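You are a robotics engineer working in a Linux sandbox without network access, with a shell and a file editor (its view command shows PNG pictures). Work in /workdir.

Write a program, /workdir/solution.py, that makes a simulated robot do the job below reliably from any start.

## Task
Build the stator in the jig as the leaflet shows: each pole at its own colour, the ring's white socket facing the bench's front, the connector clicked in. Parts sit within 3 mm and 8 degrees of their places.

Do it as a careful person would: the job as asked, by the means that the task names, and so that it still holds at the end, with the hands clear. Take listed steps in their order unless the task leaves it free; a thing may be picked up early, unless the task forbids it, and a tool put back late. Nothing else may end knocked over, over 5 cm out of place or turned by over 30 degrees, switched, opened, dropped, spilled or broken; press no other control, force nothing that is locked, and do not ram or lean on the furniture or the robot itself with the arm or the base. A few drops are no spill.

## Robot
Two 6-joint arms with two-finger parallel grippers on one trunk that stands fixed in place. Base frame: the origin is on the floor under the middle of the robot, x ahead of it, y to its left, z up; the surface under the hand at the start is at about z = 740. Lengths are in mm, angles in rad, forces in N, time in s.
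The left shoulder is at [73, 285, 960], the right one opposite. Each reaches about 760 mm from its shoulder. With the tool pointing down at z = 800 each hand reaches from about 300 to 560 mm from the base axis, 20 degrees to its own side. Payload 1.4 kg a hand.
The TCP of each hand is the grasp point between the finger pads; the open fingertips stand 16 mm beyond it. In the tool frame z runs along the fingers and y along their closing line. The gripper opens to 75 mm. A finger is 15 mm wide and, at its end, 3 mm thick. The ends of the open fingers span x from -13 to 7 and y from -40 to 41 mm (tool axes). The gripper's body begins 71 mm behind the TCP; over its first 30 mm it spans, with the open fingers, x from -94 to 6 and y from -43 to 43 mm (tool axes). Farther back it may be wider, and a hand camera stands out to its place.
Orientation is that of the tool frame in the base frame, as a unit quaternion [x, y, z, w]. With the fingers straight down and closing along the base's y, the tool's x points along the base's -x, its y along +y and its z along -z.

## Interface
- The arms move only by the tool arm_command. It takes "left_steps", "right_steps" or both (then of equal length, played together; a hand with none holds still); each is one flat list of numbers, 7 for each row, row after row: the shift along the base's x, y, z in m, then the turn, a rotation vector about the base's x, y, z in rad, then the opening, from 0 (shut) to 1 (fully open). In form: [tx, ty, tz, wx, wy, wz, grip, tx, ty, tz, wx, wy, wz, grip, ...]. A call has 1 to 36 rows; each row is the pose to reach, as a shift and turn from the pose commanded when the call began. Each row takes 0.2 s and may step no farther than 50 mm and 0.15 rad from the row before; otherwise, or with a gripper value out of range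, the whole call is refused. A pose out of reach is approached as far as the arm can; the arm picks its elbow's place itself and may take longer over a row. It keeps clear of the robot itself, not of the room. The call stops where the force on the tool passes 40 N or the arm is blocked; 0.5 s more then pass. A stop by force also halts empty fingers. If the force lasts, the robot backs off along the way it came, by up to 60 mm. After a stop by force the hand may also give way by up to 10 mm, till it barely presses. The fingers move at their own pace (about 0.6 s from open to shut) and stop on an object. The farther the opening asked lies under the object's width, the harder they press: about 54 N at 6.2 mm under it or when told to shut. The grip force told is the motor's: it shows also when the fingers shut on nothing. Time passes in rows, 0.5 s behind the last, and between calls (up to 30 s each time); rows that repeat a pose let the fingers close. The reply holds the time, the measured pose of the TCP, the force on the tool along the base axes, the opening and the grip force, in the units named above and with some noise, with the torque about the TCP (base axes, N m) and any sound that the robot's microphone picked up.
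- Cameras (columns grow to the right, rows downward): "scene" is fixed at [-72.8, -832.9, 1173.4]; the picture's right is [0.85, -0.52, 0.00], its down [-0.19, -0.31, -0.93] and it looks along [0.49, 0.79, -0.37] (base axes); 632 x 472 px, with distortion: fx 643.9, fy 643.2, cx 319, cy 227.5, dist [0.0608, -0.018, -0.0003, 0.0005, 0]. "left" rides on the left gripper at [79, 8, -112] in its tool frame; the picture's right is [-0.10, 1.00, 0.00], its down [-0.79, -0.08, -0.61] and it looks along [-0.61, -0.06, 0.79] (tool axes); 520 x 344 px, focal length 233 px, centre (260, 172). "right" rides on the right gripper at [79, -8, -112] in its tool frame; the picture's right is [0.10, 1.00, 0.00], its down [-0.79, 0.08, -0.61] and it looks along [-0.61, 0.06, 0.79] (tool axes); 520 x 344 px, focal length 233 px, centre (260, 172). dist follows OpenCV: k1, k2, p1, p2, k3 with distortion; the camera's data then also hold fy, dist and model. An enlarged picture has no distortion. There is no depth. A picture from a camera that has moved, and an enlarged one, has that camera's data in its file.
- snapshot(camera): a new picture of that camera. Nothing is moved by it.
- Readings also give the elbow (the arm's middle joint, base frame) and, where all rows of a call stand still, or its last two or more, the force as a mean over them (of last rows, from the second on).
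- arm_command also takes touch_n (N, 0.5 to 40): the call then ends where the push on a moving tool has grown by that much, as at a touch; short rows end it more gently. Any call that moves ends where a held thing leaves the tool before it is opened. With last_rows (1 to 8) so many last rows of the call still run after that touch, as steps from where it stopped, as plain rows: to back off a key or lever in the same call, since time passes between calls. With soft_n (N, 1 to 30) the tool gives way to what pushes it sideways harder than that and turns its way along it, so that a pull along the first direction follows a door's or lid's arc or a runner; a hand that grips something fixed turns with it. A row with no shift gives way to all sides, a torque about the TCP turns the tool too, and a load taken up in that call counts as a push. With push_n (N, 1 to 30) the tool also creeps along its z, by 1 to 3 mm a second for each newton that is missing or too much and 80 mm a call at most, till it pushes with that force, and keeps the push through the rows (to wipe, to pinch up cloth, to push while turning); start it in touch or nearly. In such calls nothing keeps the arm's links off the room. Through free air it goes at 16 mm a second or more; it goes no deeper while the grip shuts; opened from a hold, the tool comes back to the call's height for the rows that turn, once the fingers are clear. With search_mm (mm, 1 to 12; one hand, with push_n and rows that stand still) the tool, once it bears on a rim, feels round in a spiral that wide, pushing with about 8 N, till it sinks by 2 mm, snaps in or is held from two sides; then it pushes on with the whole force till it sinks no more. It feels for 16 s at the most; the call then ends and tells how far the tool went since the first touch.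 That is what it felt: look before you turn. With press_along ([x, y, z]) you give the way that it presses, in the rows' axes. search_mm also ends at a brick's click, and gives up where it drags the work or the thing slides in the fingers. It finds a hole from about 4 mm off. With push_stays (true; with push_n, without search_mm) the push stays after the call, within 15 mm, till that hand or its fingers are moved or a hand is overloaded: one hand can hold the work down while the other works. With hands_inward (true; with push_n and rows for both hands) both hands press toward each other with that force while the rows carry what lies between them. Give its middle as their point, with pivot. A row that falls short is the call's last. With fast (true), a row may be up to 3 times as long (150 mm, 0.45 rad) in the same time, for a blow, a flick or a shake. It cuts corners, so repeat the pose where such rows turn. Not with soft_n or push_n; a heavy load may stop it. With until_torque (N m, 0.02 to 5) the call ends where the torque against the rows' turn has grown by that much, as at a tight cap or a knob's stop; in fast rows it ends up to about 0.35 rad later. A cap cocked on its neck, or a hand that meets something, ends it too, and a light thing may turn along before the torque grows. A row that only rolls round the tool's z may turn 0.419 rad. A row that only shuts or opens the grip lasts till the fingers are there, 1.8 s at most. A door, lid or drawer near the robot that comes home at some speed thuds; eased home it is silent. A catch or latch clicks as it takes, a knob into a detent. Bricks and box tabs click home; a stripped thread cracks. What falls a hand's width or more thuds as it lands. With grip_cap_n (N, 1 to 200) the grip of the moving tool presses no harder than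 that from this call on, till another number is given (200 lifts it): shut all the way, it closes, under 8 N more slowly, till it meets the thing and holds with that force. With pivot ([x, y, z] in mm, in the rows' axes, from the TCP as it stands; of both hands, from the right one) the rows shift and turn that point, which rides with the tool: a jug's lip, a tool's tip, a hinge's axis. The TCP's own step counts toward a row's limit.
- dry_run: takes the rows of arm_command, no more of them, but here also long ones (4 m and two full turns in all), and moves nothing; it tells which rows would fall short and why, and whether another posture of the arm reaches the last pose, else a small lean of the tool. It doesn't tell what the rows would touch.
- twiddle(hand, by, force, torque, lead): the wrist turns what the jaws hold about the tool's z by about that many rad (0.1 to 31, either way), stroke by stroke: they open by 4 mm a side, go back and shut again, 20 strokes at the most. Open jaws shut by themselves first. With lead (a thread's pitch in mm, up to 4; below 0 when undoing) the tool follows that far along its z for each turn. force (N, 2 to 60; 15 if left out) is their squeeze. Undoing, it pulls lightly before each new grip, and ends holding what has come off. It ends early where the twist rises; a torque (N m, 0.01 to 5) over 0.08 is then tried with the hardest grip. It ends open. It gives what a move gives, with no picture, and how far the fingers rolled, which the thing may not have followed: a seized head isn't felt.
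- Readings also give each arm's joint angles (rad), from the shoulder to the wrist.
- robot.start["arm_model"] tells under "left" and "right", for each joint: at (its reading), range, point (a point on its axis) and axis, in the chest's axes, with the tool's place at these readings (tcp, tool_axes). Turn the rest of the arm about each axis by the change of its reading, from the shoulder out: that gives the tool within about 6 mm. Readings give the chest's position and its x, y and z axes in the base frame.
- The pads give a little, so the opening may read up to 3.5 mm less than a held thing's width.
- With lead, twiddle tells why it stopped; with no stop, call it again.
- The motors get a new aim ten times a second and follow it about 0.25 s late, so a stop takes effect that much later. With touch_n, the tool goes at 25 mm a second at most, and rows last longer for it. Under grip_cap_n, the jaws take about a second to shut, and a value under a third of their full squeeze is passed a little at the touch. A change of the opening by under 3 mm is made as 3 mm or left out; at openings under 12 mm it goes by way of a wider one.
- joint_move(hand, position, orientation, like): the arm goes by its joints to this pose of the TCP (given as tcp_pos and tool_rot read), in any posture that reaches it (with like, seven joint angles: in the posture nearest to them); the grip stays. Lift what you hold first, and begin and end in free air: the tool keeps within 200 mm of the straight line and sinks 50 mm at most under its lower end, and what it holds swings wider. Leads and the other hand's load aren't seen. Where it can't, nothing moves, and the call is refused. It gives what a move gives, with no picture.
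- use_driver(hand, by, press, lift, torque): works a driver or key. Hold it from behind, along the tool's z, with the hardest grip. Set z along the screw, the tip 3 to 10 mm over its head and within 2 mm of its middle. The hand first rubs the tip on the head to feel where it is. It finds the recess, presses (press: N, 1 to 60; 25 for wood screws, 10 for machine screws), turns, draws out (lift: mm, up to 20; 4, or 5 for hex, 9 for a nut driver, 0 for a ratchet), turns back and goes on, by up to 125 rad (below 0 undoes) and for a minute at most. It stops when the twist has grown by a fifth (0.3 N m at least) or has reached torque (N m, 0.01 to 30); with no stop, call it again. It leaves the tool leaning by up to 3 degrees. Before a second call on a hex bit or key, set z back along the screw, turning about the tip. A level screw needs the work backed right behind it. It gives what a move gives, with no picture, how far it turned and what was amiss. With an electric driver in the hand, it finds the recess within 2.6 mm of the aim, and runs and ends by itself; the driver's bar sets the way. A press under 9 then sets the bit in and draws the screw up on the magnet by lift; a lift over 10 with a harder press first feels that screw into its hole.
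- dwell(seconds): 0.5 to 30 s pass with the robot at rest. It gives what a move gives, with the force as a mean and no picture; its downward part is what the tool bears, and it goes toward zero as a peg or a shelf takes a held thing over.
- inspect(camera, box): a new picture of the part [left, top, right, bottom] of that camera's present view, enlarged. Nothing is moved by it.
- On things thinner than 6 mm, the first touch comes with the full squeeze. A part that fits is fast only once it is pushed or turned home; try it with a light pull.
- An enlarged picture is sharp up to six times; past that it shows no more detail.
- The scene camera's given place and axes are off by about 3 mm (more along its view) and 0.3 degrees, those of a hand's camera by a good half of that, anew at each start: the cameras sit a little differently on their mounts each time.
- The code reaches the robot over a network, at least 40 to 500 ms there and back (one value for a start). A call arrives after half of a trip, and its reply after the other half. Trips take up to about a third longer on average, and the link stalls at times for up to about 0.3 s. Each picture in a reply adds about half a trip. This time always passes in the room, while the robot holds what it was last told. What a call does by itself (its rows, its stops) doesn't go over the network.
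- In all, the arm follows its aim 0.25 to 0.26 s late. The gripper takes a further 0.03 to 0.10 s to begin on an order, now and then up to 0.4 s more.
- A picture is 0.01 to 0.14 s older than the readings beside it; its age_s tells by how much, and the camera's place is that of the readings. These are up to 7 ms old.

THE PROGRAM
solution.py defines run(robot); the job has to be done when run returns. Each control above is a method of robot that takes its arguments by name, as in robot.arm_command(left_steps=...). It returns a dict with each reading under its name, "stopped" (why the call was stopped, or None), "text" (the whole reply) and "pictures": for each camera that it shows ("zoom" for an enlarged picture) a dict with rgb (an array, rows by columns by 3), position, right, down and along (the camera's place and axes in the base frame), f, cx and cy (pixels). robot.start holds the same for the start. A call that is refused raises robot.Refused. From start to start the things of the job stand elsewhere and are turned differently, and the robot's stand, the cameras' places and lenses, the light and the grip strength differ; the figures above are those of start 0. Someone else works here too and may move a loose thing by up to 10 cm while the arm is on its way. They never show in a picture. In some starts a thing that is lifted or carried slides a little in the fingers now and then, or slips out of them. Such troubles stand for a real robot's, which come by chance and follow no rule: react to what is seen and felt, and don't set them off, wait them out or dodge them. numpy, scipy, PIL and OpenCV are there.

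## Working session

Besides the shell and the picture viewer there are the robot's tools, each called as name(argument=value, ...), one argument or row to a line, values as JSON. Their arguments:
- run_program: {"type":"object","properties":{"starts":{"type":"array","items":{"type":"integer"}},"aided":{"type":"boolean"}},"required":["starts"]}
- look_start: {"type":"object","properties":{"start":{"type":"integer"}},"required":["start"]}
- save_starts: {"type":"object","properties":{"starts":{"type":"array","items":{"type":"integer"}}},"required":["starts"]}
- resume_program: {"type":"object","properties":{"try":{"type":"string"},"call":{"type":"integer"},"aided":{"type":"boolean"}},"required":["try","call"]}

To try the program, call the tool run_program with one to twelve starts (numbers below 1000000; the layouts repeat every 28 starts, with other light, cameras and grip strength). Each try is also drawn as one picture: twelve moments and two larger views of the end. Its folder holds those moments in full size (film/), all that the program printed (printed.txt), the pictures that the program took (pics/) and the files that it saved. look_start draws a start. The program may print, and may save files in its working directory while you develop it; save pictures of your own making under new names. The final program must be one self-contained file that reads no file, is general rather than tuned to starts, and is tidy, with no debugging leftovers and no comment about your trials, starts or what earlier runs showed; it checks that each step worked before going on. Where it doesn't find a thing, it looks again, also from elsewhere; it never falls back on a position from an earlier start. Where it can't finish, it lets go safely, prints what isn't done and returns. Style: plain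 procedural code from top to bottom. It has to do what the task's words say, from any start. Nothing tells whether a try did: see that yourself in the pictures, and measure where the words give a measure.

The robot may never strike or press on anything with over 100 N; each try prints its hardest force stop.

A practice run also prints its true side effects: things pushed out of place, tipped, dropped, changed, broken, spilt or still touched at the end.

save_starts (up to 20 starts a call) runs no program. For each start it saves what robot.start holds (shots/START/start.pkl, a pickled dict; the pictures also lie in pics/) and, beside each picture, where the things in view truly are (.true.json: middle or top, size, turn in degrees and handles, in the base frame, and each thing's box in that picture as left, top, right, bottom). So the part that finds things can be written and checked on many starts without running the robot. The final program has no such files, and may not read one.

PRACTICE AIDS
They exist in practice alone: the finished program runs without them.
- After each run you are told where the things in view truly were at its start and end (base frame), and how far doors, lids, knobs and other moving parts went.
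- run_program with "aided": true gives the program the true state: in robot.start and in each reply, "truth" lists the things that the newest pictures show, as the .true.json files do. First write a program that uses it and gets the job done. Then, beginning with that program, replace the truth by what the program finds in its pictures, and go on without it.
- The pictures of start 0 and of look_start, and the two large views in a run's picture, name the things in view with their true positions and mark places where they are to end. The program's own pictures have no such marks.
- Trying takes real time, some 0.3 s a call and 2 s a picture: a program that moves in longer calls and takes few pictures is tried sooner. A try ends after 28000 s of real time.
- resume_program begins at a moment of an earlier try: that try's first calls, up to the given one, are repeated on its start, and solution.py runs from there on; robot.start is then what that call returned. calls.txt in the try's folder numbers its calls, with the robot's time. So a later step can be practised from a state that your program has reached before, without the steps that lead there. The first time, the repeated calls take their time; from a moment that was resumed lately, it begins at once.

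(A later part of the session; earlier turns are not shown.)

```bash
cd /workdir && cat src/3_pictures.py src/4_motion.py
```

```text
# ---------------------------------------------------------------- pictures

def ramp(x, a, b):
    return np.clip((x - a) / (b - a), 0, 1)


def make_view(picture, gain, T):
    """A colour-balanced picture, a map of each paint in it, and its camera."""
    rgb = cv2.GaussianBlur(picture['rgb'].astype(np.float32) * np.float32(gain), (0, 0), 0.7)
    hue, _, value = cv2.split(cv2.cvtColor(rgb, cv2.COLOR_RGB2HSV))
    hue = np.where(hue > 300, hue - 360, hue)
    r, g, b = cv2.split(rgb)
    tint = (value - np.minimum(np.minimum(r, g), b)) / (value + 8)
    vivid = ramp(tint, 0.3, 0.48)
    green = ramp((g - r) / (g + 8), 0.06, 0.16) * ramp((g - b) / (g + 8), -0.1, 0.02)
    maps = [vivid * ramp(hue, 15, 9) * ramp(hue, -30, -15),
            vivid * ramp(hue, 27, 34) * ramp(hue, 75, 58),
            vivid * ramp(hue, 190, 208) * ramp(hue, 260, 240),
            vivid * ramp(hue, 6, 12) * ramp(hue, 35, 28),
            (1 - vivid) * (1 - green) * ramp(r, 85, 170),
            (1 - vivid) * np.maximum((1 - green) * ramp(g, 150, 95), ramp(g, 80, 45)),
            np.zeros_like(r),
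            np.zeros_like(r),
            (1 - vivid) * green * ramp(g, 45, 80)]
    return {'rgb': rgb, 'maps': np.array(maps, np.float32), 'T': T, 'f': picture['f'],
            'centre': np.array([picture['cx'], picture['cy']]) - 0.5, 'size': np.array(rgb.shape[1::-1])}


def project(view, points):
    p = apply(inv(view['T']), points)
    depth = np.maximum(p[..., 2], 1.0)
    return view['centre'] + view['f'] * p[..., :2] / depth[..., None], depth


def on_level(view, pixels, z):
    """Where the rays through these pixels meet the height z."""
    xy = (np.asarray(pixels, float) - view['centre']) / view['f']
    ray = np.concatenate([xy, np.ones_like(xy[..., :1])], -1) @ view['T'][:3, :3].T
    return view['T'][:3, 3] + ray * (z - view['T'][2, 3]) / np.minimum(ray[..., 2:], -1e-3)


def cast(view, mesh, pixels):
    """The nearest face of the mesh at each pixel (-1 for none) and its depth."""
    uv, depth = project(view, mesh['faces'])
    u, v = uv[:, 1] - uv[:, 0], uv[:, 2] - uv[:, 0]
    keep = np.flatnonzero((u[:, 0] * v[:, 1] - u[:, 1] * v[:, 0] < -1e-2) & (depth.min(1) > 5)
                          & (uv.max(1) >= pixels.min(0)).all(1) & (uv.min(1) <= pixels.max(0)).all(1))
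    face, near = np.full(len(pixels), -1), np.zeros(len(pixels))
    if len(keep):
        low, high = uv[keep].min(1), uv[keep].max(1)
        x, y = pixels[:, :1], pixels[:, 1:]
        i, k = np.nonzero((x >= low[:, 0]) & (x <= high[:, 0]) & (y >= low[:, 1]) & (y <= high[:, 1]))
        solve = np.linalg.inv(np.concatenate([uv[keep], np.ones((len(keep), 3, 1))], 2))
        share = np.einsum('ni,nij->nj', np.c_[pixels[i], np.ones(len(i))], solve[k])
        inside = (share > -1e-6).all(1)
        i, k = i[inside], keep[k[inside]]
        nearness = (share[inside] / depth[k]).sum(1)
        order = np.argsort(nearness)
        face[i[order]], near[i[order]] = k[order], nearness[order]
    return face, 1 / np.maximum(near, 1e-6)


def outline(view, mesh, T, others=(), count=400):
    """Points on the edges of the mesh at pose T that the view should show, with the paint on either side."""
    edges = mesh['edges']
    facing = np.einsum('nij,nj->ni', edges[:, 2:], apply(inv(T), view['T'][:3, 3]) - edges[:, 0]) > 0
    sharp = np.einsum('ni,ni->n', edges[:, 2], edges[:, 3]) < 0.85
    index = np.flatnonzero((facing[:, 0] != facing[:, 1]) | (facing[:, 0] & (sharp | mesh['seams'])))
    ends = project(view, apply(T, edges[index, :2]))[0]
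    span = ends[:, 1] - ends[:, 0]
    length = np.linalg.norm(span, axis=1) * ((ends.max(1) > 0) & (ends.min(1) < view['size'])).all(1) + 1e-9
    total = np.cumsum(length)
    at = np.arange(0.5, total[-1], max(total[-1] / (3 * count), 2.0))
    k = np.searchsorted(total, at)
    part = 1 - (total[k] - at) / length[k]
    points = edges[index[k], 0] + part[:, None] * (edges[index[k], 1] - edges[index[k], 0])
    across = span[k, ::-1] * [1, -1] / length[k, None]
    uv, depth = project(view, apply(T, points))
    found = {'points': points, 'across': across, 'paints': np.zeros((len(k), 2), int)}
    if not len(k):
        return found
    scene = joined([moved(mesh, T), *others])
    face, hit = (a.reshape(4, -1) for a in
                 cast(view, scene, np.concatenate([uv + s * across for s in (-2.6, -0.4, 0.4, 2.6)])))
    own = (face >= 0) & (face < len(mesh['faces']))
    paint = np.where(face >= 0, scene['paints'][face], BENCH)
    normal = scene['normals'][face]
    bend = np.einsum('kni,kni->kn', normal[:-1], normal[1:])
    slack = 0.4 + 2 * depth / view['f']
    seen = ((own & (np.abs(hit - depth) < slack))[1:3].any(0) & (hit[1:3] > depth - 4 * slack).all(0)
            & (own | (hit > depth - slack)).all(0) & ((uv > 3) & (uv < view['size'] - 4)).all(1))
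    steady = (paint[0] == paint[1]) & (paint[2] == paint[3])
    crease = (bend[1] < 0.85) & (bend[0] > 0.9) & (bend[2] > 0.9) & (paint[1] != DARK) & (paint[1] != PLAIN)
    found['paints'] = np.where(own, paint, np.where(paint == BENCH, BENCH, PLAIN))[1:3].T
    found['paints'][(paint[1] == paint[2]) & (paint[1] != METAL)] = PLAIN
    keep = np.flatnonzero(seen & steady & ((paint[1] != paint[2]) | crease))
    keep = keep[np.linspace(0, len(keep) - 1, min(len(keep), count)).astype(int)]
    return {key: value[keep] for key, value in found.items()}


def trace(view, line, T, reach):
    """Looks across each outline point for its edge in the picture; gives the pixels and how clear each is."""
    uv = project(view, apply(T, line['points']))[0]
    steps = np.arange(-reach - 4, reach + 5)
    x, y = (np.float32(uv[:, i, None] + line['across'][:, i, None] * steps) for i in (0, 1))
    rows = np.arange(len(uv))
    colour = cv2.remap(view['rgb'], x, y, cv2.INTER_LINEAR, borderMode=cv2.BORDER_REPLICATE)
    slope = np.linalg.norm(np.gradient(colour, axis=1), axis=2)
    maps = np.array([cv2.remap(m, x, y, cv2.INTER_LINEAR, borderMode=cv2.BORDER_REPLICATE) for m in view['maps']])
    maps[BENCH] *= 0.4
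    side = maps[line['paints'][:, 0], rows] - maps[line['paints'][:, 1], rows]
    change = (side[:, 1:-7] + side[:, 2:-6] - side[:, 6:-2] - side[:, 7:-1]) / 2
    agree = np.where((line['paints'] >= PLAIN).all(1)[:, None], 0.6, ramp(change, 0.05, 0.6))
    before, here, after = slope[:, 3:-5], slope[:, 4:-4], slope[:, 5:-3]
    clear = agree * ramp(here, 2, 4) * here / (here + 8) * ((here >= before) & (here > after))
    best = np.argmax(clear * (1 - 0.4 * (steps[4:-4] / reach) ** 2), 1)
    a, b, c = before[rows, best], here[rows, best], after[rows, best]
    way = steps[4:-4][best] + np.clip(0.5 * (a - c) / np.minimum(a - 2 * b + c, -1e-6), -0.5, 0.5)
    return uv + way[:, None] * line['across'], clear[rows, best]


def fit(views, mesh, T, doubt, others=(), reaches=(8, 4, 2), prior=None, count=400):
    """Draws the mesh's edges onto those in the views. doubt is the spread (mm, rad) of the prior pose.
    Gives the pose and the share of its outline that the pictures bear out."""
    prior = T if prior is None else prior
    stiff = np.diag(1 / np.array(doubt, float) ** 2)
    for reach in reaches:
        lines = [(v, outline(v, mesh, T, others, count)) for v in views]
        traces = [(v, line, *trace(v, line, T, reach)) for v, line in lines if len(line['points']) > 10]
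        if not traces:
            return T, 0.0
        for spread in (reach, reach / 2, reach / 4, reach / 4):
            H, g, good = stiff.copy(), stiff @ offset(prior, T), []
            for view, line, pixels, clear in traces:
                points = apply(T, line['points'])
                uv, depth = project(view, points)
                n = line['across']
                miss = np.einsum('ni,ni->n', pixels - uv, n)
                pull = np.c_[view['f'] * n, -np.einsum('ni,ni->n', uv - view['centre'], n)] / depth[:, None]
                pull = pull @ view['T'][:3, :3].T
                J = np.c_[pull, np.cross(points - T[:3, 3], pull)]
                weight = clear / (1 + (miss / spread) ** 2) ** 2 * 0.5
                H += J.T @ (J * weight[:, None])
                g += J.T @ (miss * weight)
                good.append((clear > 0.15) & (np.abs(miss) < 1.2))
            T = nudged(T, np.linalg.solve(H, g))
    return T, float(np.concatenate(good).mean())


def coarse_maps(view, grain, pad):
    """The paint maps, and maps of the edges that run each of four ways, shrunk by the grain and padded."""
    if (grain, pad) not in view:
        dy, dx = np.gradient(view['rgb'], axis=(0, 1))
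        slopes = np.array([np.linalg.norm(dx * np.cos(a) + dy * np.sin(a), axis=2) for a in np.arange(4) * np.pi / 4])
        slopes = np.maximum(slopes - slopes[[2, 3, 0, 1]] - 1, 0)
        edges = [cv2.dilate(np.float32(slope / (slope + 4)), np.ones((3, 3))) for slope in slopes]
        small = [cv2.resize(m, None, fx=1 / grain, fy=1 / grain, interpolation=cv2.INTER_AREA)
                 for m in (*view['maps'][:BENCH], 0.4 * view['maps'][BENCH], *edges)]
        view[grain, pad] = np.split(np.pad(small, ((0, 0), (pad, pad), (pad, pad)), 'edge'), [BENCH + 1])
    return view[grain, pad]


def slide(view, mesh, T, radius, others=(), level=True):
    """Shifts the mesh by up to radius (mm) to where its outline best matches the view; gives the pose and a score."""
    line = outline(view, mesh, T, others, 150)
    usable = (line['paints'] < PLAIN).any(1) | (line['paints'] == METAL).any(1)
    if usable.sum() < 10:
        return T, 0.0
    points, across, paints = apply(T, line['points'][usable]), line['across'][usable], line['paints'][usable]
    uv, depth = project(view, points)
    grain = int(np.clip(view['f'] / depth.mean() * 0.6, 1, 4))
    r = int(radius * view['f'] / depth.mean() / grain) + 1
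    maps, edges = coarse_maps(view, grain, r + 4)
    score = np.zeros((2 * r + 1, 2 * r + 1), np.float32)
    for at, way, (a, b) in zip((uv + 0.5) / grain + 3.5, across, paints):
        for sign in (0,) if METAL in (a, b) else (1, -1):
            x, y = np.rint(at - sign * 1.3 * way).astype(int)
            window = np.s_[y:y + 2 * r + 1, x:x + 2 * r + 1]
            if sign:
                score += sign * (maps[a][window] - maps[b][window])
            else:
                score += edges[round(np.arctan2(way[1], way[0]) * 4 / np.pi) % 4][window]
    y, x = np.unravel_index(np.argmax(score), score.shape)
    centre = points.mean(0)
    at, depth = project(view, centre)
    way = np.array([x - r, y - r]) * grain
    if level:
        step = on_level(view, at + way, centre[2]) - centre
    else:
        step = view['T'][:3, :2] @ way * depth / view['f']
    return pose(T[:3, :3], T[:3, 3] + step), float(score[y, x] / len(uv))


def best_fit(view, mesh, guesses, search, doubt, others, level=True):
    """The best pose of the mesh within search mm of any of the guesses, and how well it fits."""
    slid = sorted(((*slide(view, mesh, guess, search, others, level), guess) for guess in guesses), key=lambda s: -s[1])
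    reaches = (7, 5, 3, 2) if search > 6 else (4, 2)
    starts = [(T, guess) for T, score, guess in slid[:3] if score > 0.1]
    if len(guesses) == 1 and not (starts and np.abs(starts[0][0] - guesses[0]).max() < 0.3):
        starts.append((guesses[0], guesses[0]))
    fits = [fit([view], mesh, T, doubt, others, reaches, guess) for T, guess in starts]
    return max(fits, key=lambda found: found[1], default=(guesses[0], 0.0))
# ---------------------------------------------------------------- moving a soft arm

# For each joint (rad), turning forth and back: how far its aim must lead to keep it sliding, and how far a tap of one
# row must reach before it moves at all. Then the share of the rest that it follows, and how much that varies.
DRAG = np.array([[9, 23, 9.5, 13, 12, 11], [9, 27.5, 14, 12, 12, 11]]) / 1000
KICK = np.array([[18, 38, 22, 18, 19, 15], [18, 46, 23, 18, 19, 15]]) / 1000
GIVE = np.array([1.0, 0.8, 1.05, 0.58, 0.62, 0.57])
SCATTER = np.array([1.3, 2.2, 2.5, 1.4, 1.2, 1.2]) / 1000
STIFFNESS = np.array([80, 80, 80, 10, 10, 10]) * 1000
JOINT_SETS = np.array(list(itertools.product((0, 1), repeat=6)))[1:]
FULL_GAP = 75.0


def camera_pose(picture):
    axes = np.array([picture['right'], picture['down'], picture['along']]).T
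    return pose(Rot.from_matrix(axes).as_matrix(), picture['position'])


def new_arm(robot, hand):
    """bias is what the joints (6) and the shoulder's place (3) truly differ by from their readings."""
    arm = {'robot': robot, 'hand': hand, 'opening': FULL_GAP, 'load': None, 'bias': np.zeros(9),
           'kick': KICK.copy(), 'gain': np.ones(3), 'fingertips': {}, 'set': False}
    take_reading(arm, robot.start)
    picture = robot.inspect(camera=hand, box=[0, 0, 260, 172])['pictures']['zoom']
    arm['mount'] = inv(tool_pose(arm)) @ camera_pose(picture)
    hold_here(arm)
    return arm


def tool_pose(arm, q=None):
    return shift(*arm['bias'][6:]) @ forward(arm['hand'], (arm['q'] if q is None else q) + arm['bias'][:6])


def joints_for(arm, T):
    return inverse(arm['hand'], shift(*-arm['bias'][6:]) @ T) - arm['bias'][:6]


def within_reach(q, margin=0.0):
    return bool((q > LIMITS[0] + 0.05 + margin).all() and (q < LIMITS[1] - 0.05 - margin).all()
                and q[2] > STRAIGHT_ELBOW + 0.12 + 3 * margin)


def carry_load(arm):
    if arm['load']:
        arm['load']['T'] = tool_pose(arm) @ arm['load']['in hand']


def take_reading(arm, reply):
    hand = arm['hand']
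    arm['angles'], arm['gap'] = reply[hand + '_joint angles'], reply[hand + '_finger_gap']
    q = np.array(arm['angles'])[[0, 1, 3, 4, 5, 6]] - [0, 0, 0, 0, np.pi / 2, 0]
    arm['q'] = q * ([-1, 1, 1, 1, -1, -1] if hand == 'left' else 1)
    carry_load(arm)


def hold_here(arm):
    """Aims the joints at where they stand. Rows count from the aim, which the readings don't tell."""
    robot, T = arm['robot'], forward(arm['hand'], arm['q'])
    arm['aim'] = arm['q']
    with contextlib.suppress(robot.Refused):
        take_reading(arm, robot.joint_move(hand=arm['hand'], position=T[:3, 3].tolist(), like=arm['angles'],
                                           orientation=Rot.from_matrix(T[:3, :3]).as_quat().tolist()))


def play(arm, aims, **options):
    """Aims the joints at these angles, one row each (more where a step would be too long)."""
    hand, rows = arm['hand'], [arm['aim']]
    for q in aims:
        step = offset(forward(hand, q), forward(hand, rows[-1]))
        count = int(max(np.linalg.norm(step[:3]) / 46, np.linalg.norm(step[3:]) / 0.14)) + 1
        rows += list(np.linspace(rows[-1], q, count + 1)[1:])
    for first in range(1, len(rows), 36):
        origin, chunk = forward(hand, arm['aim']), rows[first:first + 36]
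        steps = [[*(offset(forward(hand, q), origin) / [1000, 1000, 1000, 1, 1, 1]), arm['opening'] / FULL_GAP]
                 for q in chunk]
        reply = arm['robot'].arm_command(**{hand + '_steps': np.ravel(steps).tolist()}, **options)
        take_reading(arm, reply)
        arm['aim'] = chunk[-1]
        if reply['stopped']:
            hold_here(arm)
            break
    return reply


def friction(arm, table, q, way):
    """The table's values for joints turning this way (-1 to 1). The shoulder's friction grows with the reach."""
    reach = np.hypot(*(apply(forward(arm['hand'], q), WRIST) - SHOULDERS[arm['hand']])[:2])
    return way * np.where(way > 0, *table) * [1, 0.25 + reach / 580, 1, 1, 1, 1]


def follow(arm, path):
    """Leads the joints along a path, each far enough ahead to overcome its friction. Tells whether it got through."""
    lead, aims = np.zeros(6), []
    for before, q in zip([arm['q'], *path], path):
        lead = np.clip(lead + (q - before) / 0.004, -1, 1)
        aims.append(q + friction(arm, DRAG, q, lead))
    return not play(arm, aims + [aims[-1], path[-1]])['stopped']


def eased(rows):
    """Shares of a way, one for each row, slow at both ends."""
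    return (1 - np.cos(np.linspace(0, np.pi, int(rows) + 4)[1:])) / 2


def straight_path(arm, A, B, pace=8.0):
    step = offset(B, A)
    rows = max(np.linalg.norm(step[:3]) / pace, np.linalg.norm(step[3:]) / 0.05)
    return [joints_for(arm, nudged(A, step * share)) for share in eased(rows)]


def joint_path(arm, a, b):
    step = offset(tool_pose(arm, b), tool_pose(arm, a))
    rows = max(np.linalg.norm(step[:3]) / 26, np.linalg.norm(step[3:]) / 0.09, np.abs(b - a).max() / 0.09)
    return [a + (b - a) * share for share in eased(rows)]


def glide(arm, T, pace=8.0):
    """Moves the tool straight to a pose, as far as that is within reach."""
    path = [q for q in straight_path(arm, tool_pose(arm), T, pace) if within_reach(q)]
    return bool(path) and follow(arm, path)


def set_opening(arm, gap, **options):
    rows = 3 + int(abs(gap - arm['gap']) / 25) + 3 * bool(options)
    arm['opening'] = min(gap, FULL_GAP)
    play(arm, [arm['q']] * rows, **options)


def gauge(goal, slack):
    """The matrix that gives a step in units of the slack, which is given along the goal's own axes."""
    return np.kron(np.eye(2), goal[:3, :3].T) / np.reshape(slack, (-1, 1))


def near(T, goal, slack):
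    return np.abs(gauge(goal, slack) @ offset(goal, T)).max() < 1


def levers(arm, T):
    """How each joint would shift and turn a frame at T that rides with the tool."""
    return jacobian(arm['hand'], arm['q'] + arm['bias'][:6], inv(tool_pose(arm)) @ T)


def tap(arm, now, goal, scale):
    """Brings a frame that rides with the tool toward a goal, by one tap on as few joints as will do."""
    miss, effect = scale @ offset(goal, now), scale @ levers(arm, now)
    weight = (effect ** 2).sum(0)
    choices = []
    for used in JOINT_SETS:
        A = effect * used
        step = np.linalg.solve(A.T @ A + np.diag(weight * 0.015), A.T @ miss)
        choices.append((((miss - A @ step) ** 2).sum() + weight @ (0.015 * step ** 2 + used * SCATTER ** 2), step))
    step = min(choices, key=lambda choice: choice[0])[1]
    step = step / max(1, (np.abs(step) / [0.015, 0.02, 0.035, 0.035, 0.035, 0.05]).max())
    way, sign, q = ((step < 0).astype(int), np.arange(6)), np.sign(step), arm['q']
    play(arm, [q, q + friction(arm, arm['kick'], q, sign) + step / GIVE, q + step, q + step])
    short = sign * (q + step - arm['q']) / GIVE
    arm['kick'][way] += np.clip(0.3 * short, -0.0025, 0.0025) / (1 + np.abs(step) / 0.02)
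    arm['kick'] = np.clip(arm['kick'], 0.5 * KICK, 1.6 * KICK)
```

```bash
cd /workdir && cat src/5_looking.py src/6_finding.py
```

```text
# ---------------------------------------------------------------- looking with a hand camera

PICTURE = np.array([520, 344])
FOCAL = 233.1
BENCH_COLOUR = np.array([105.0, 135.0, 117.0])
BIAS_DOUBT = np.array([0.01, 0.01, 0.01, 0.025, 0.02, 0.025, 2.5, 2.5, 1.0])


def whole_view(arm):
    """A whole picture; the bench in it sets the camera's colour balance."""
    picture = arm['robot'].snapshot(camera=arm['hand'])['pictures'][arm['hand']]
    pixels = picture['rgb'][:PICTURE[1] // 2].reshape(-1, 3).astype(float)
    green = pixels[(pixels[:, 1] > 1.1 * pixels[:, 0]) & (pixels[:, 1] > 0.95 * pixels[:, 2]) & (pixels[:, 1] > 50)]
    if len(green) > len(pixels) / 3:
        arm['gain'] = BENCH_COLOUR / np.median(green, 0)
    return make_view(picture, arm['gain'], tool_pose(arm) @ arm['mount'])


def close_view(arm, point, radius):
    """An enlarged picture of all within this radius of the point."""
    camera = tool_pose(arm) @ arm['mount']
    at, depth = project({'T': camera, 'f': FOCAL, 'centre': PICTURE / 2}, point)
    half = np.clip(radius * FOCAL / depth / PICTURE[1], 1 / 12, 1 / 2.2) * PICTURE
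    at = np.clip(at, half, PICTURE - half)
    picture = arm['robot'].inspect(camera=arm['hand'], box=np.r_[at - half, at + half].tolist())['pictures']['zoom']
    return make_view(picture, arm['gain'], camera)


def middle(thing):
    return apply(thing['T'], UP * KINDS[thing['kind']]['height'] / 2)


def view_of(arm, thing, margin):
    kind = KINDS[thing['kind']]
    return close_view(arm, middle(thing), np.hypot(kind['radius'], kind['height'] / 2) + margin)


def hiders(cell, arm, thing):
    """The meshes of the fingers and of all that stands near the thing."""
    near = [other for other in cell['things'] if other is not thing
            and apart(other['T'], thing['T']) < KINDS[other['kind']]['radius'] + KINDS[thing['kind']]['radius'] + 45]
    return [moved(finger_mesh(arm['gap']), tool_pose(arm))] + [moved(KINDS[t['kind']]['mesh'], t['T']) for t in near]


def measure(cell, arm, thing, guesses, search, doubt, level=True):
    """The thing's pose in a new picture, looked for within search mm of the guesses, and how well it fits."""
    mesh = thing.get('mesh', KINDS[thing['kind']]['mesh'])
    return best_fit(view_of(arm, thing, search + 3), mesh, guesses, search, doubt, hiders(cell, arm, thing), level)


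def correct_bias(arm, seen, known):
    """Changes the arm's bias as little as will make its camera see something where it is known to be."""
    rider = inv(tool_pose(arm)) @ seen
    for _ in range(2):
        seen = tool_pose(arm) @ rider
        effect = np.c_[levers(arm, seen), np.eye(6)[:, :3]]
        spread = effect * BIAS_DOUBT ** 2
        noise = np.diag([0.02] * 3 + [0.0003] * 3) ** 2
        arm['bias'] += spread.T @ np.linalg.solve(spread @ effect.T + noise, offset(known, seen))
    carry_load(arm)


def sight_jig(cell, arm):
    """Corrects the arm's bias by where its camera sees the jig. Tells whether it did see it."""
    jig = cell['jig']
    for search, heights, enough in ((5, [0], 0.7), (24, [-7, -3.5, 0, 3.5, 7], 0.5)):
        T, quality = measure(cell, arm, jig, [shift(z=z) @ jig['T'] for z in heights], search,
                             [search] * 3 + [search / 600] * 3)
        if quality > enough:
            correct_bias(arm, T, jig['T'])
            return True
    return False


def sight_thing(cell, arm, thing, search):
    """Updates the pose of a thing that rests somewhere. Tells whether it is there."""
    heights = [0] if search < 8 else [-3, 0, 3]
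    turns = np.linspace(-0.12, 0.12, 7) if thing['kind'] == 'ring' else [0]
    guesses = [shift(z=z) @ thing['T'] @ pose(rz(turn)) for z in heights for turn in turns]
    T, quality = measure(cell, arm, thing, guesses, search,
                         [search] * 2 + [min(search, 5)] + [search / 500] * 2 + [search / 60])
    if quality > 0.5:
        thing['T'] = T
    return quality > 0.5


def face_on(arm, thing):
    """Whether this is the connector and shows the camera only its flat side, which doesn't tell its tilt."""
    ray = middle(thing) - apply(tool_pose(arm), arm['mount'][:3, 3])
    return thing['kind'] == 'connector' and abs(ray @ thing['T'][:3, 0]) > 0.97 * np.linalg.norm(ray)


def sight_load(cell, arm):
    """Updates how the held thing sits in the fingers, where it may have slid or swung. Tells whether it is there."""
    thing, pads = arm['load'], tool_pose(arm) @ shift(z=12)
    first = (2.5, [0], 1e-4, 0.48) if face_on(arm, thing) else (2.5, [0], 0.04, 0.65)
    for search, swings, turn, enough in (first, (9, np.arange(-0.6, 0.7, 0.12), 0.15, 0.45)):
        guesses = [pads @ pose(ry(swing)) @ inv(pads) @ thing['T'] for swing in swings]
        T, quality = measure(cell, arm, thing, guesses, search, [search / 2] * 3 + [turn] * 3, level=False)
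        if quality > enough:
            thing['in hand'] = inv(tool_pose(arm)) @ T
            carry_load(arm)
            return True
    return False


def fingertip_ray(arm, side):
    """The way from the camera to the corner of an open finger in the tool's axes, if only bench is behind it."""
    tool = tool_pose(arm)
    corner = apply(tool, (6, side * FULL_GAP / 2, 16))
    view = close_view(arm, corner, 10)
    u, v = project(view, corner)[0].astype(int)
    rgb, bench = view['rgb'][v - 75:v + 75, u - 75:u + 75], view['maps'][BENCH, v - 75:v + 75, u - 75:u + 75]
    y, x = np.nonzero(rgb[..., 1] < (np.median(rgb[:10, :, 1]) + 35) / 2)
    if bench[:10].mean() < 0.8 or not 200 < len(x) < 11000:
        return None
    lead = -y - 0.9 * side * x
    best = lead >= lead.max() - 1
    x, y = x[best].mean(), y[best].mean()
    if y < 12 or bench[:int(y) - 9].min() < 0.1:
        return None
    ray = arm['mount'][:3, :3] @ np.r_[([u - 75 + x, v - 75 + y] - view['centre']) / view['f'], 1]
    return ray / np.hypot(ray[0], ray[2])


def seat_camera(arm, rays):
    """Sets the camera's place on the hand from the rays to both fingertips, whose distance is known."""
    distance = (FULL_GAP + 0.3) / (rays[1][1] - rays[-1][1])
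    arm['mount'][:3, 3] = (6, 0, 16) - distance * (rays[1] + rays[-1]) / 2


# ---------------------------------------------------------------- finding things on the bench

GRID = np.stack(np.meshgrid(np.arange(100, 800, 2.0), np.arange(-640, 640, 2.0), indexing='ij'), -1)
# How each kind looks from above: a height, and there rings of (paint, inner radius, outer radius, weight).
LOOKS = {'jig': (20, [(LIGHT, 29, 36, 0.7), (LIGHT, 0, 11, 0.3), (LIGHT, 39, 48, -1), (BENCH, 0, 48, -1)]),
         **{name: (24, [(k, 0, 6, 1), (k, 12, 16, -1)]) for k, name in enumerate(POLES)},
         'shell': (23, [(LIGHT, 28, 31, 2), (LIGHT, 21, 25, -1), (LIGHT, 34, 38, -1), (LIGHT, 0, 20, -2)]),
         'ring': (12, [(ORANGE, 18, 26, 1.3), (DARK, 14, 27, 0.6), (DARK, 34, 39, -0.6), (BENCH, 15, 26, -0.5)]),
         'can': (33, [(LIGHT, 0, 15, 1), (DARK, 0, 15, 0.6), (LIGHT, 22, 27, -1), (DARK, 22, 27, -0.6)]),
         'connector': (12, [(ORANGE, 0, 6, 1), (ORANGE, 15, 20, -1), (DARK, 0, 20, -0.7)])}


def from_above(arm, view, height):
    """The paint maps laid onto the grid, as if all in them were this high; last, a map of what is in sight."""
    hand = np.zeros(view['maps'][0].shape, np.float32)
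    for face in project(view, apply(tool_pose(arm), finger_mesh(arm['gap'])['faces']))[0]:
        cv2.fillConvexPoly(hand, face.astype(np.int32), 1)
    hand[235:] = 1
    free = 1 - cv2.dilate(hand, np.ones((13, 13)))
    uv, depth = project(view, np.dstack([GRID, np.full(GRID.shape[:2], BENCH_Z + height)]))
    uv = np.where(depth[..., None] < 430, uv, -9).astype(np.float32)
    return [cv2.remap(image, uv[..., 0], uv[..., 1], cv2.INTER_LINEAR) for image in [*view['maps'] * free, free]]


def ring_mean(image, inner, outer):
    steps = np.arange(-(outer // 2) - 1, outer // 2 + 2) * 2
    r = np.hypot(*np.meshgrid(steps, steps))
    kernel = ramp(r, inner - 1, inner + 1) * ramp(r, outer + 1, outer - 1)
    return cv2.filter2D(image, -1, kernel / kernel.sum())


def likely_places(arm, view, kind):
    """Points where the view may show a thing of this kind, the likeliest first."""
    height, rings = LOOKS[kind]
    *maps, seen = from_above(arm, view, height)
    radius = KINDS[kind]['radius']
    score = sum(weight * ring_mean(maps[paint], inner, outer) for paint, inner, outer, weight in rings)
    around = ring_mean(maps[BENCH], radius + 8, radius + 18) / (ring_mean(seen, radius + 8, radius + 18) + 0.01)
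    score *= ramp(around, 0.2, 0.45) * ramp(ring_mean(seen, 0, radius), 0.8, 1)
    peaks = np.argwhere((score == cv2.dilate(score, np.ones((13, 13)))) & (score > 0.25))
    peaks = sorted(map(tuple, peaks), key=lambda at: -score[at])
    return [np.r_[GRID[at], BENCH_Z + height] for at in peaks]


def resting(kind, rest, place, yaw):
    """The pose of a thing whose middle is over this place on the bench."""
    R = rz(yaw) @ Rot.align_vectors([UP], [rest['up']])[0].as_matrix()
    bottom = (KINDS[kind]['mesh']['faces'] @ R[2]).min()
    return pose(R, np.r_[place[:2] - R[:2, 2] * KINDS[kind]['height'] / 2, BENCH_Z + rest['raised'] - bottom])


def identify_jig(cell, arm, place):
    """Looks closely for the jig near the place, whose distance is in doubt; gives its pose, or None."""
    view, known = close_view(arm, place, 80), cell['jig']
    yaws = np.arctan2(known['T'][1, 0], known['T'][0, 0]) + np.array([-0.1, 0, 0.1]) if known else np.arange(0, 6.28, 0.14)
    guesses = [shift(*(place - view['T'][:3, 3]) * farther) @ resting('jig', RESTS['jig'][0], place, yaw)
               for yaw in yaws for farther in (-0.12, -0.06, 0, 0.06, 0.12)]
    T, quality = best_fit(view, KINDS['jig']['mesh'], guesses, 14, [10, 10, 10, 0.05, 0.05, 0.1],
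                          hiders(cell, arm, known or {'kind': 'jig', 'T': shift(*place)}))
    return T if quality > 0.55 else None


def identify(cell, arm, kind, place):
    """Looks closely for a part of this kind near the place, resting in any way; gives it, or None."""
    view = close_view(arm, place, KINDS[kind]['radius'] + 22)
    others, found = hiders(cell, arm, {'kind': kind, 'T': shift(*place)}), []
    for rest in RESTS[kind]:
        turns = 1 if kind in ('shell', 'can') and rest['up'] is UP else 20 if kind == 'ring' else 14
        guesses = [resting(kind, rest, place, yaw) for yaw in np.arange(turns) * 2 * np.pi / turns]
        found.append(best_fit(view, KINDS[kind]['mesh'], guesses, 14, [10, 10, 3, 0.03, 0.03, 0.3], others))
        if found[-1][1] > 0.7 and kind != 'connector':
            break
    T, quality = max(found, key=lambda one: one[1])
    return {'kind': kind, 'T': T, 'seat': None} if quality > 0.55 else None


def of_kind(cell, kind):
    return [thing for thing in cell['things'] if thing['kind'] == kind]


def on_jig(cell, thing):
    return apart(thing['T'], cell['jig']['T']) < 60


def covered(cell, view, point):
    """Whether a known thing shows at this point of the view."""
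    ray = point - view['T'][:3, 3]
    for thing in cell['things']:
        kind = KINDS[thing['kind']]
        axis = apply(thing['T'], np.outer([0.15, 0.5, 0.9], UP * kind['height'])) - view['T'][:3, 3]
        if np.linalg.norm(np.cross(axis, ray), axis=1).min() < (kind['radius'] + 5) * np.linalg.norm(ray):
            return True
    return False


def missing(cell):
    return [kind for kind in KINDS if len(of_kind(cell, kind)) < KINDS[kind]['count']]


def find_missing(cell, arm, view):
    """Adds to the known things those missing ones that the view shows."""
    for kind in missing(cell):
        misses = 0
        for place in likely_places(arm, view, kind):
            if misses < 2 and kind in missing(cell) and not covered(cell, view, place):
                thing = identify(cell, arm, kind, place)
                if thing and not any(near(thing['T'], other['T'], [20] * 3 + [0.3] * 3) for other in of_kind(cell, kind)):
                    cell['things'].append(thing)
                else:
                    misses += 1
```

```bash
cd /workdir && cat src/7_planning.py src/8_survey.py
```

```text
# ---------------------------------------------------------------- keeping clear and choosing grasps

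STAND_X, STAND_Y, STAND_TOP = 172, 450, 865
LEAFLET_SLOPE = 1.9
PARKED = {'left': np.array([0.7, -0.2, 1.9, 1.3, 0, 0]), 'right': np.array([-0.7, -0.2, 1.9, 1.3, 0, 0])}
# Points (x, z) on the outline of a finger, and points on the gripper's body and on its camera, in the tool's frame.
FINGER_RIM = np.array([(6, 16), (0, 16), (-6.5, 16), (6, 6), (6, -6), (6, -20), (6, -38), (6, -55), (-15, 7), (-24, -2),
                       (-33, -11), (-43, -20), (-53, -28), (-63, -34), (-74, -40), (-86, -44)])
HAND_BODY = np.array([*itertools.product((-94, -70, -44, -20, 6), range(-50, 51, 20), (-71, -100)),
                      *itertools.product((62, 80, 98), (-24, 0, 24), (-100, -118, -136))])
PAD = np.array([(x, 0, z) for z in np.arange(16, 8, -0.5) for x in np.arange(6, z - 23, -0.5)])


def map_ground(cell):
    """Heights to keep above. Whatever isn't bare bench or a known part may be the leaflet, which leans back."""
    strange = cv2.morphologyEx(np.uint8(cell['bare'] < 0.5), cv2.MORPH_OPEN, np.ones((3, 3)))
    for thing in cell['things']:
        strange[np.linalg.norm(GRID - middle(thing)[:2], axis=2) < KINDS[thing['kind']]['radius'] + 18] = 0
    depth = 2 * cv2.distanceTransform(cv2.dilate(strange, np.ones((5, 5))), cv2.DIST_L2, 3)
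    cell['ground'] = BENCH_Z + np.minimum(LEAFLET_SLOPE * depth, 270) * (GRID[..., 0] > 400)
    on_jig = np.abs((GRID - cell['jig']['T'][:2, 3]) @ cell['jig']['T'][:2, :2]).max(2) < 53
    on_nest = np.linalg.norm(GRID - cell['jig']['T'][:2, 3], axis=2) < 38
    cell['ground'][on_jig] = cell['jig']['T'][2, 3] + 1 + 7 * on_nest[on_jig]
    cell['ground'][(GRID[..., 0] < STAND_X) & (np.abs(GRID[..., 1]) < STAND_Y)] = STAND_TOP


def posts(cell, without):
    """Upright cylinders (x, y, radius, top) round all parts but one."""
    found = [(0, 0, 0, 0)]
    for thing in cell['things']:
        kind, T = KINDS[thing['kind']], thing['T']
        if thing is without or thing is cell['jig']:
            continue
        if thing['seat'] is not None:
            found.append((*T[:2, 3], kind['radius'], T[2, 3] + kind['height'] - 1))
            if thing['kind'] == 'ring':
                found.append((*(T @ SOCKET)[:2, 3], 10, T[2, 3] + 17))
        elif T[2, 2] > 0.9:
            found.append((*T[:2, 3], kind['radius'] + 6, BENCH_Z + kind['height'] + 7))
        else:
            found.append((*middle(thing)[:2], kind['height'] / 2 + 9, BENCH_Z + 2 * kind['radius'] + 4))
    return np.array(found, float)


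def headroom(cell, points, obstacles):
    """How far the points stay above the ground and the obstacles."""
    at = np.clip((points[:, :2] - GRID[0, 0]) // 2, 0, np.array(GRID.shape[:2]) - 1).astype(int)
    over = np.linalg.norm(points[:, None, :2] - obstacles[:, :2], axis=2) < obstacles[:, 2]
    return (points[:, 2] - np.maximum(cell['ground'][at[:, 0], at[:, 1]], (over * obstacles[:, 3]).max(1))).min()


def hand_points(gap):
    x, z = FINGER_RIM.T
    outside = gap / 2 + np.interp(z, FINGER[:, 0], FINGER[:, 2])
    return np.vstack([np.c_[x, side * y, z] for side in (1, -1) for y in (outside, np.full(len(z), gap / 2))]
                     + [HAND_BODY])


def travel(cell, arm, T):
    """Takes the hand and its load to a pose: up as far as needed, across, and down."""
    here, points, obstacles = tool_pose(arm), hand_points(arm['opening']), posts(cell, arm['load']) + [0, 0, 10, 0]
    if arm['load']:
        points = np.vstack([points, apply(arm['load']['in hand'], KINDS[arm['load']['kind']]['mesh']['faces'][::5, 0])])
    for level in np.arange(0, 160, 10) + min(here[2, 3], T[2, 3]):
        a, b = (shift(z=max(level - X[2, 3], 0)) @ X for X in (here, T))
        across = joint_path(arm, joints_for(arm, a), joints_for(arm, b))
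        swept = np.vstack([apply(tool_pose(arm, q), points) for q in across])
        if headroom(cell, swept, obstacles) > 13 and swept[:, 2].min() > BENCH_Z + KINDS['can']['height']:
            break
    up, down = (straight_path(arm, A, B, 14) if abs(A[2, 3] - B[2, 3]) > 1 else [] for A, B in ((here, a), (b, T)))
    return follow(arm, np.clip(up + across + down, LIMITS[0] + 0.05, LIMITS[1] - 0.05))


def park(cell, arm):
    if np.abs(arm['q'] - PARKED[arm['hand']]).max() > 0.1:
        travel(cell, arm, tool_pose(arm, PARKED[arm['hand']]))


def take_turn(cell, arm):
    """Gets the other arm out of this one's way."""
    for other in cell['arms']:
        if other is not arm:
            park(cell, other)


def rest_of(thing):
    return max(RESTS[thing['kind']], key=lambda rest: thing['T'][2, :3] @ rest['up'])


def grasps(rest):
    """Ways to take a thing that rests so: the poses of the tool and of the gripped spot, in the thing's frame."""
    if 'grasps' not in rest:
        rest['grasps'] = []
        for axis, side, lean in itertools.product(rest['axes'], (1, -1), range(-50, 36, 5)):
            y = side * np.array(axis) / np.linalg.norm(axis)
            x = np.cross(rest['up'], y) / np.linalg.norm(np.cross(rest['up'], y))
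            spot = pose(np.array([x, y, np.cross(x, y)]).T, rest['point'])
            pad = PAD @ ry(np.radians(lean)).T
            tip = pad[:, 2].max()
            centre = pad[pad[:, 2] > tip - min(rest['depth'], 7), 0].mean()
            tool = spot @ pose(ry(np.radians(lean)), (-centre, 0, rest['depth'] - tip))
            gap = min(rest['width'] + 14, FULL_GAP)
            rest['grasps'].append({'tool': tool, 'spot': spot, 'width': rest['width'], 'depth': rest['depth'],
                                   'rest': rest, 'gap': gap, 'open': apply(tool, hand_points(gap)),
                                   'ajar': apply(tool, hand_points(rest['width'] + 7))})
    return rest['grasps']


def effort(cell, arm, T, grasp, fingers, obstacles):
    """How awkward this grasp is on a thing at pose T; infinite if it can't be done."""
    tool = T @ grasp['tool']
    q = joints_for(arm, tool)
    if not within_reach(q, 0.1) or not within_reach(joints_for(arm, shift(z=35) @ tool), 0.06):
        return np.inf
    if headroom(cell, apply(T, grasp[fingers]), obstacles) < 0:
        return np.inf
    return (np.arccos(min(-tool[2, 2], 1)) / 0.5) ** 2 + (0.8 / (q[2] - STRAIGHT_ELBOW)) ** 4 + (q[5] / 2.4) ** 4


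def efforts(cell, T, rest, fingers, obstacles):
    """The effort for each arm (rows) and each grasp (columns)."""
    return np.array([[effort(cell, arm, T, grasp, fingers, obstacles) for grasp in grasps(rest)]
                     for arm in cell['arms']])


def as_it_rests(thing):
    """The thing's pose, set level on the bench unless it plainly lies on something else."""
    rest = rest_of(thing)
    R = thing['T'][:3, :3] @ resting(thing['kind'], rest, np.zeros(2), 0)[:3, :3].T
    T = resting(thing['kind'], rest, middle(thing), np.arctan2(R[1, 0], R[0, 0]))
    return T if thing['kind'] == 'jig' or thing['T'][2, 3] < T[2, 3] + 9 else thing['T']


def easiest(cell, thing, goals, extra=0.0):
    """The easiest way to take the thing to one of these poses in one go; extra is an added effort for each."""
    rest, obstacles = rest_of(thing), posts(cell, thing)
    total = efforts(cell, as_it_rests(thing), rest, 'open', obstacles) + np.reshape(extra, (-1, 1, 1)) + [
        efforts(cell, goal, rest, 'ajar', obstacles) for goal in goals]
    goal, arm, grasp = np.unravel_index(np.argmin(total), total.shape)
    return {'effort': total.min(), 'thing': thing, 'arm': cell['arms'][arm], 'grasp': grasps(rest)[grasp],
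            'goal': goals[goal]}


def free_places(cell, thing, count):
    """Places on the bench with room for the thing, near it and the jig but spread out."""
    room = 2 * cv2.distanceTransform(np.uint8(cv2.blur(cell['bare'], (3, 3)) > 0.4), cv2.DIST_L2, 3)
    for x, y, radius, _ in [*posts(cell, thing), (*cell['jig']['T'][:2, 3], 60, 0)]:
        room = np.minimum(room, np.linalg.norm(GRID - (x, y), axis=2) - radius)
    room -= KINDS[thing['kind']]['radius']
    way = sum(np.linalg.norm(GRID - place[:2], axis=2) for place in (middle(thing), middle(cell['jig']), (330, 0)))
    score = np.where((room > 22) & (GRID[..., 0] > 260), 4 * np.minimum(room, 50) - way, -np.inf)
    places = []
    for _ in range(count):
        places.append(GRID[np.unravel_index(np.argmax(score), score.shape)])
        score[np.linalg.norm(GRID - places[-1], axis=2) < 55] -= 1000
    return places


def stopovers(cell, thing, rest, goals, extra):
    """Poses for the thing to rest on the bench in this way, and the effort of going on from each to a goal."""
    kind, obstacles = thing['kind'], posts(cell, thing)
    yaws = np.radians(range(0, 360, 120 if rest['axes'] is ROUND else 30))
    stops = [resting(kind, rest, place, yaw) for place in free_places(cell, thing, 9) for yaw in yaws]
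    ending = np.min([efforts(cell, goal, rest, 'ajar', obstacles) + more for goal, more in zip(goals, extra)], 0)
    return stops, [(efforts(cell, stop, rest, 'open', obstacles) + ending).min() + 2 + apart(stop, thing['T']) / 200
                   for stop in stops]


def plan_move(cell, things, seats):
    """The next move for one of these like things: into a seat if there is an easy way, else to a stopover on the
    bench, where it is handed to the other arm, turned or stood up."""
    kind = things[0]['kind']
    plans = [dict(easiest(cell, thing, seats), seat=True) for thing in things
             if kind == 'connector' or rest_of(thing)['up'] is UP]
    for thing in things:
        goals, extra = seats, np.zeros(len(seats))
        for rest, enough in ((RESTS[kind][kind == 'connector'], 3), (rest_of(thing), 12)):
            if min([plan['effort'] for plan in plans], default=np.inf) > enough:
                goals, extra = stopovers(cell, thing, rest, goals, extra)
                plans.append(dict(easiest(cell, thing, goals, extra), seat=False))
    return min(plans, key=lambda plan: plan['effort'])


# ---------------------------------------------------------------- surveying

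SURVEY = {'left': [(x, 130) for x in (290, 390, 490, 590)], 'right': [(x, -240) for x in (290, 390, 490, 590)]}


def vantage(arm, place, distance):
    """A pose of the tool from which its camera sees this place on the bench clear of the fingers, or None."""
    way = np.subtract(place[:2], SHOULDERS[arm['hand']][:2])
    sight = apply(arm['mount'], np.array([0, -0.4, 0.917]) * distance)
    for lean in np.radians(range(0, 50, 3)):
        R = rz(0.5 * np.arctan2(way[1], way[0])) @ ry(np.pi - lean)
        T = pose(R, np.r_[place[:2], BENCH_Z] - R @ sight)
        if within_reach(joints_for(arm, T), 0.06) and T[2, 3] > BENCH_Z + 100:
            return T
    return None


def calibrate_camera(arm):
    """Finds the fingertips in the camera, unless done before. Tells whether both are known."""
    rays = arm['fingertips']
    for side in {1, -1} - set(rays):
        ray = fingertip_ray(arm, side)
        if ray is not None:
            rays[side] = ray
            if len(rays) == 2:
                seat_camera(arm, rays)
    return len(rays) == 2


def look_over(cell, arm, place, distance=320):
    """Looks at a place from above: at the jig, to learn the arm's true posture, at bare bench, and for what is
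    missing. Tells whether it saw the jig."""
    T = vantage(arm, place, distance)
    if T is None:
        return False
    take_turn(cell, arm)
    arm['opening'] = FULL_GAP
    travel(cell, arm, T)
    view = whole_view(arm)
    places = likely_places(arm, view, 'jig') if calibrate_camera(arm) else []
    seen = identify_jig(cell, arm, places[0]) if places else None
    if seen is not None:
        if not cell['jig']:
            cell['jig'] = {'kind': 'jig', 'T': as_it_rests({'kind': 'jig', 'T': seen}), 'seat': None}
            cell['things'].append(cell['jig'])
        correct_bias(arm, seen, cell['jig']['T'])
        arm['set'] = True
    if arm['set']:
        view['T'] = tool_pose(arm) @ arm['mount']
        cell['bare'] = np.maximum(cell['bare'], from_above(arm, view, 0)[BENCH])
        find_missing(cell, arm, view)
    return seen is not None


def find_jig(cell):
    """Finds the jig with each arm in turn."""
    for arm in reversed(cell['arms']):
        if not any(look_over(cell, arm, place) for place in ((450, -70), (500, -160), (500, 60), (340, -150), (340, 50))):
            raise RuntimeError(f"the {arm['hand']} camera did not find the jig")


def survey(cell):
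    """Looks over the whole bench, and again from other places while something is missing."""
    for again, aside in enumerate(((0, 0), (-40, 90), (45, -100))):
        for arm in cell['arms']:
            for place in SURVEY[arm['hand']]:
                if missing(cell) or not again:
                    look_over(cell, arm, np.add(place, aside))
    if missing(cell):
        raise RuntimeError('not found: ' + ', '.join(missing(cell)))
    map_ground(cell)


def forget(cell, things):
    cell['things'] = [thing for thing in cell['things'] if not any(thing is other for other in things)]


def find_again(cell, thing):
    """Looks for a thing that isn't where it was: round that place first, then everywhere."""
    forget(cell, [thing])
    place = middle(thing)[:2]
    arms = sorted(cell['arms'], key=lambda arm: apart(tool_pose(arm), thing['T']))
    for arm, aside in itertools.product(arms, ((0, 0), (75, 0), (-50, 50), (-20, -80))):
        if missing(cell):
            look_over(cell, arm, np.clip(place + aside, (280, -480), (620, 480)))
    if missing(cell):
        survey(cell)
    map_ground(cell)


def set_up(robot):
    arms = [new_arm(robot, hand) for hand in SHOULDERS]
    cell = {'arms': arms, 'things': [], 'jig': None, 'bare': np.zeros(GRID.shape[:2]),
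            'ground': np.full(GRID.shape[:2], BENCH_Z + 60)}
    for arm in arms:
        park(cell, arm)
        whole_view(arm)
        calibrate_camera(arm)
    return cell
```

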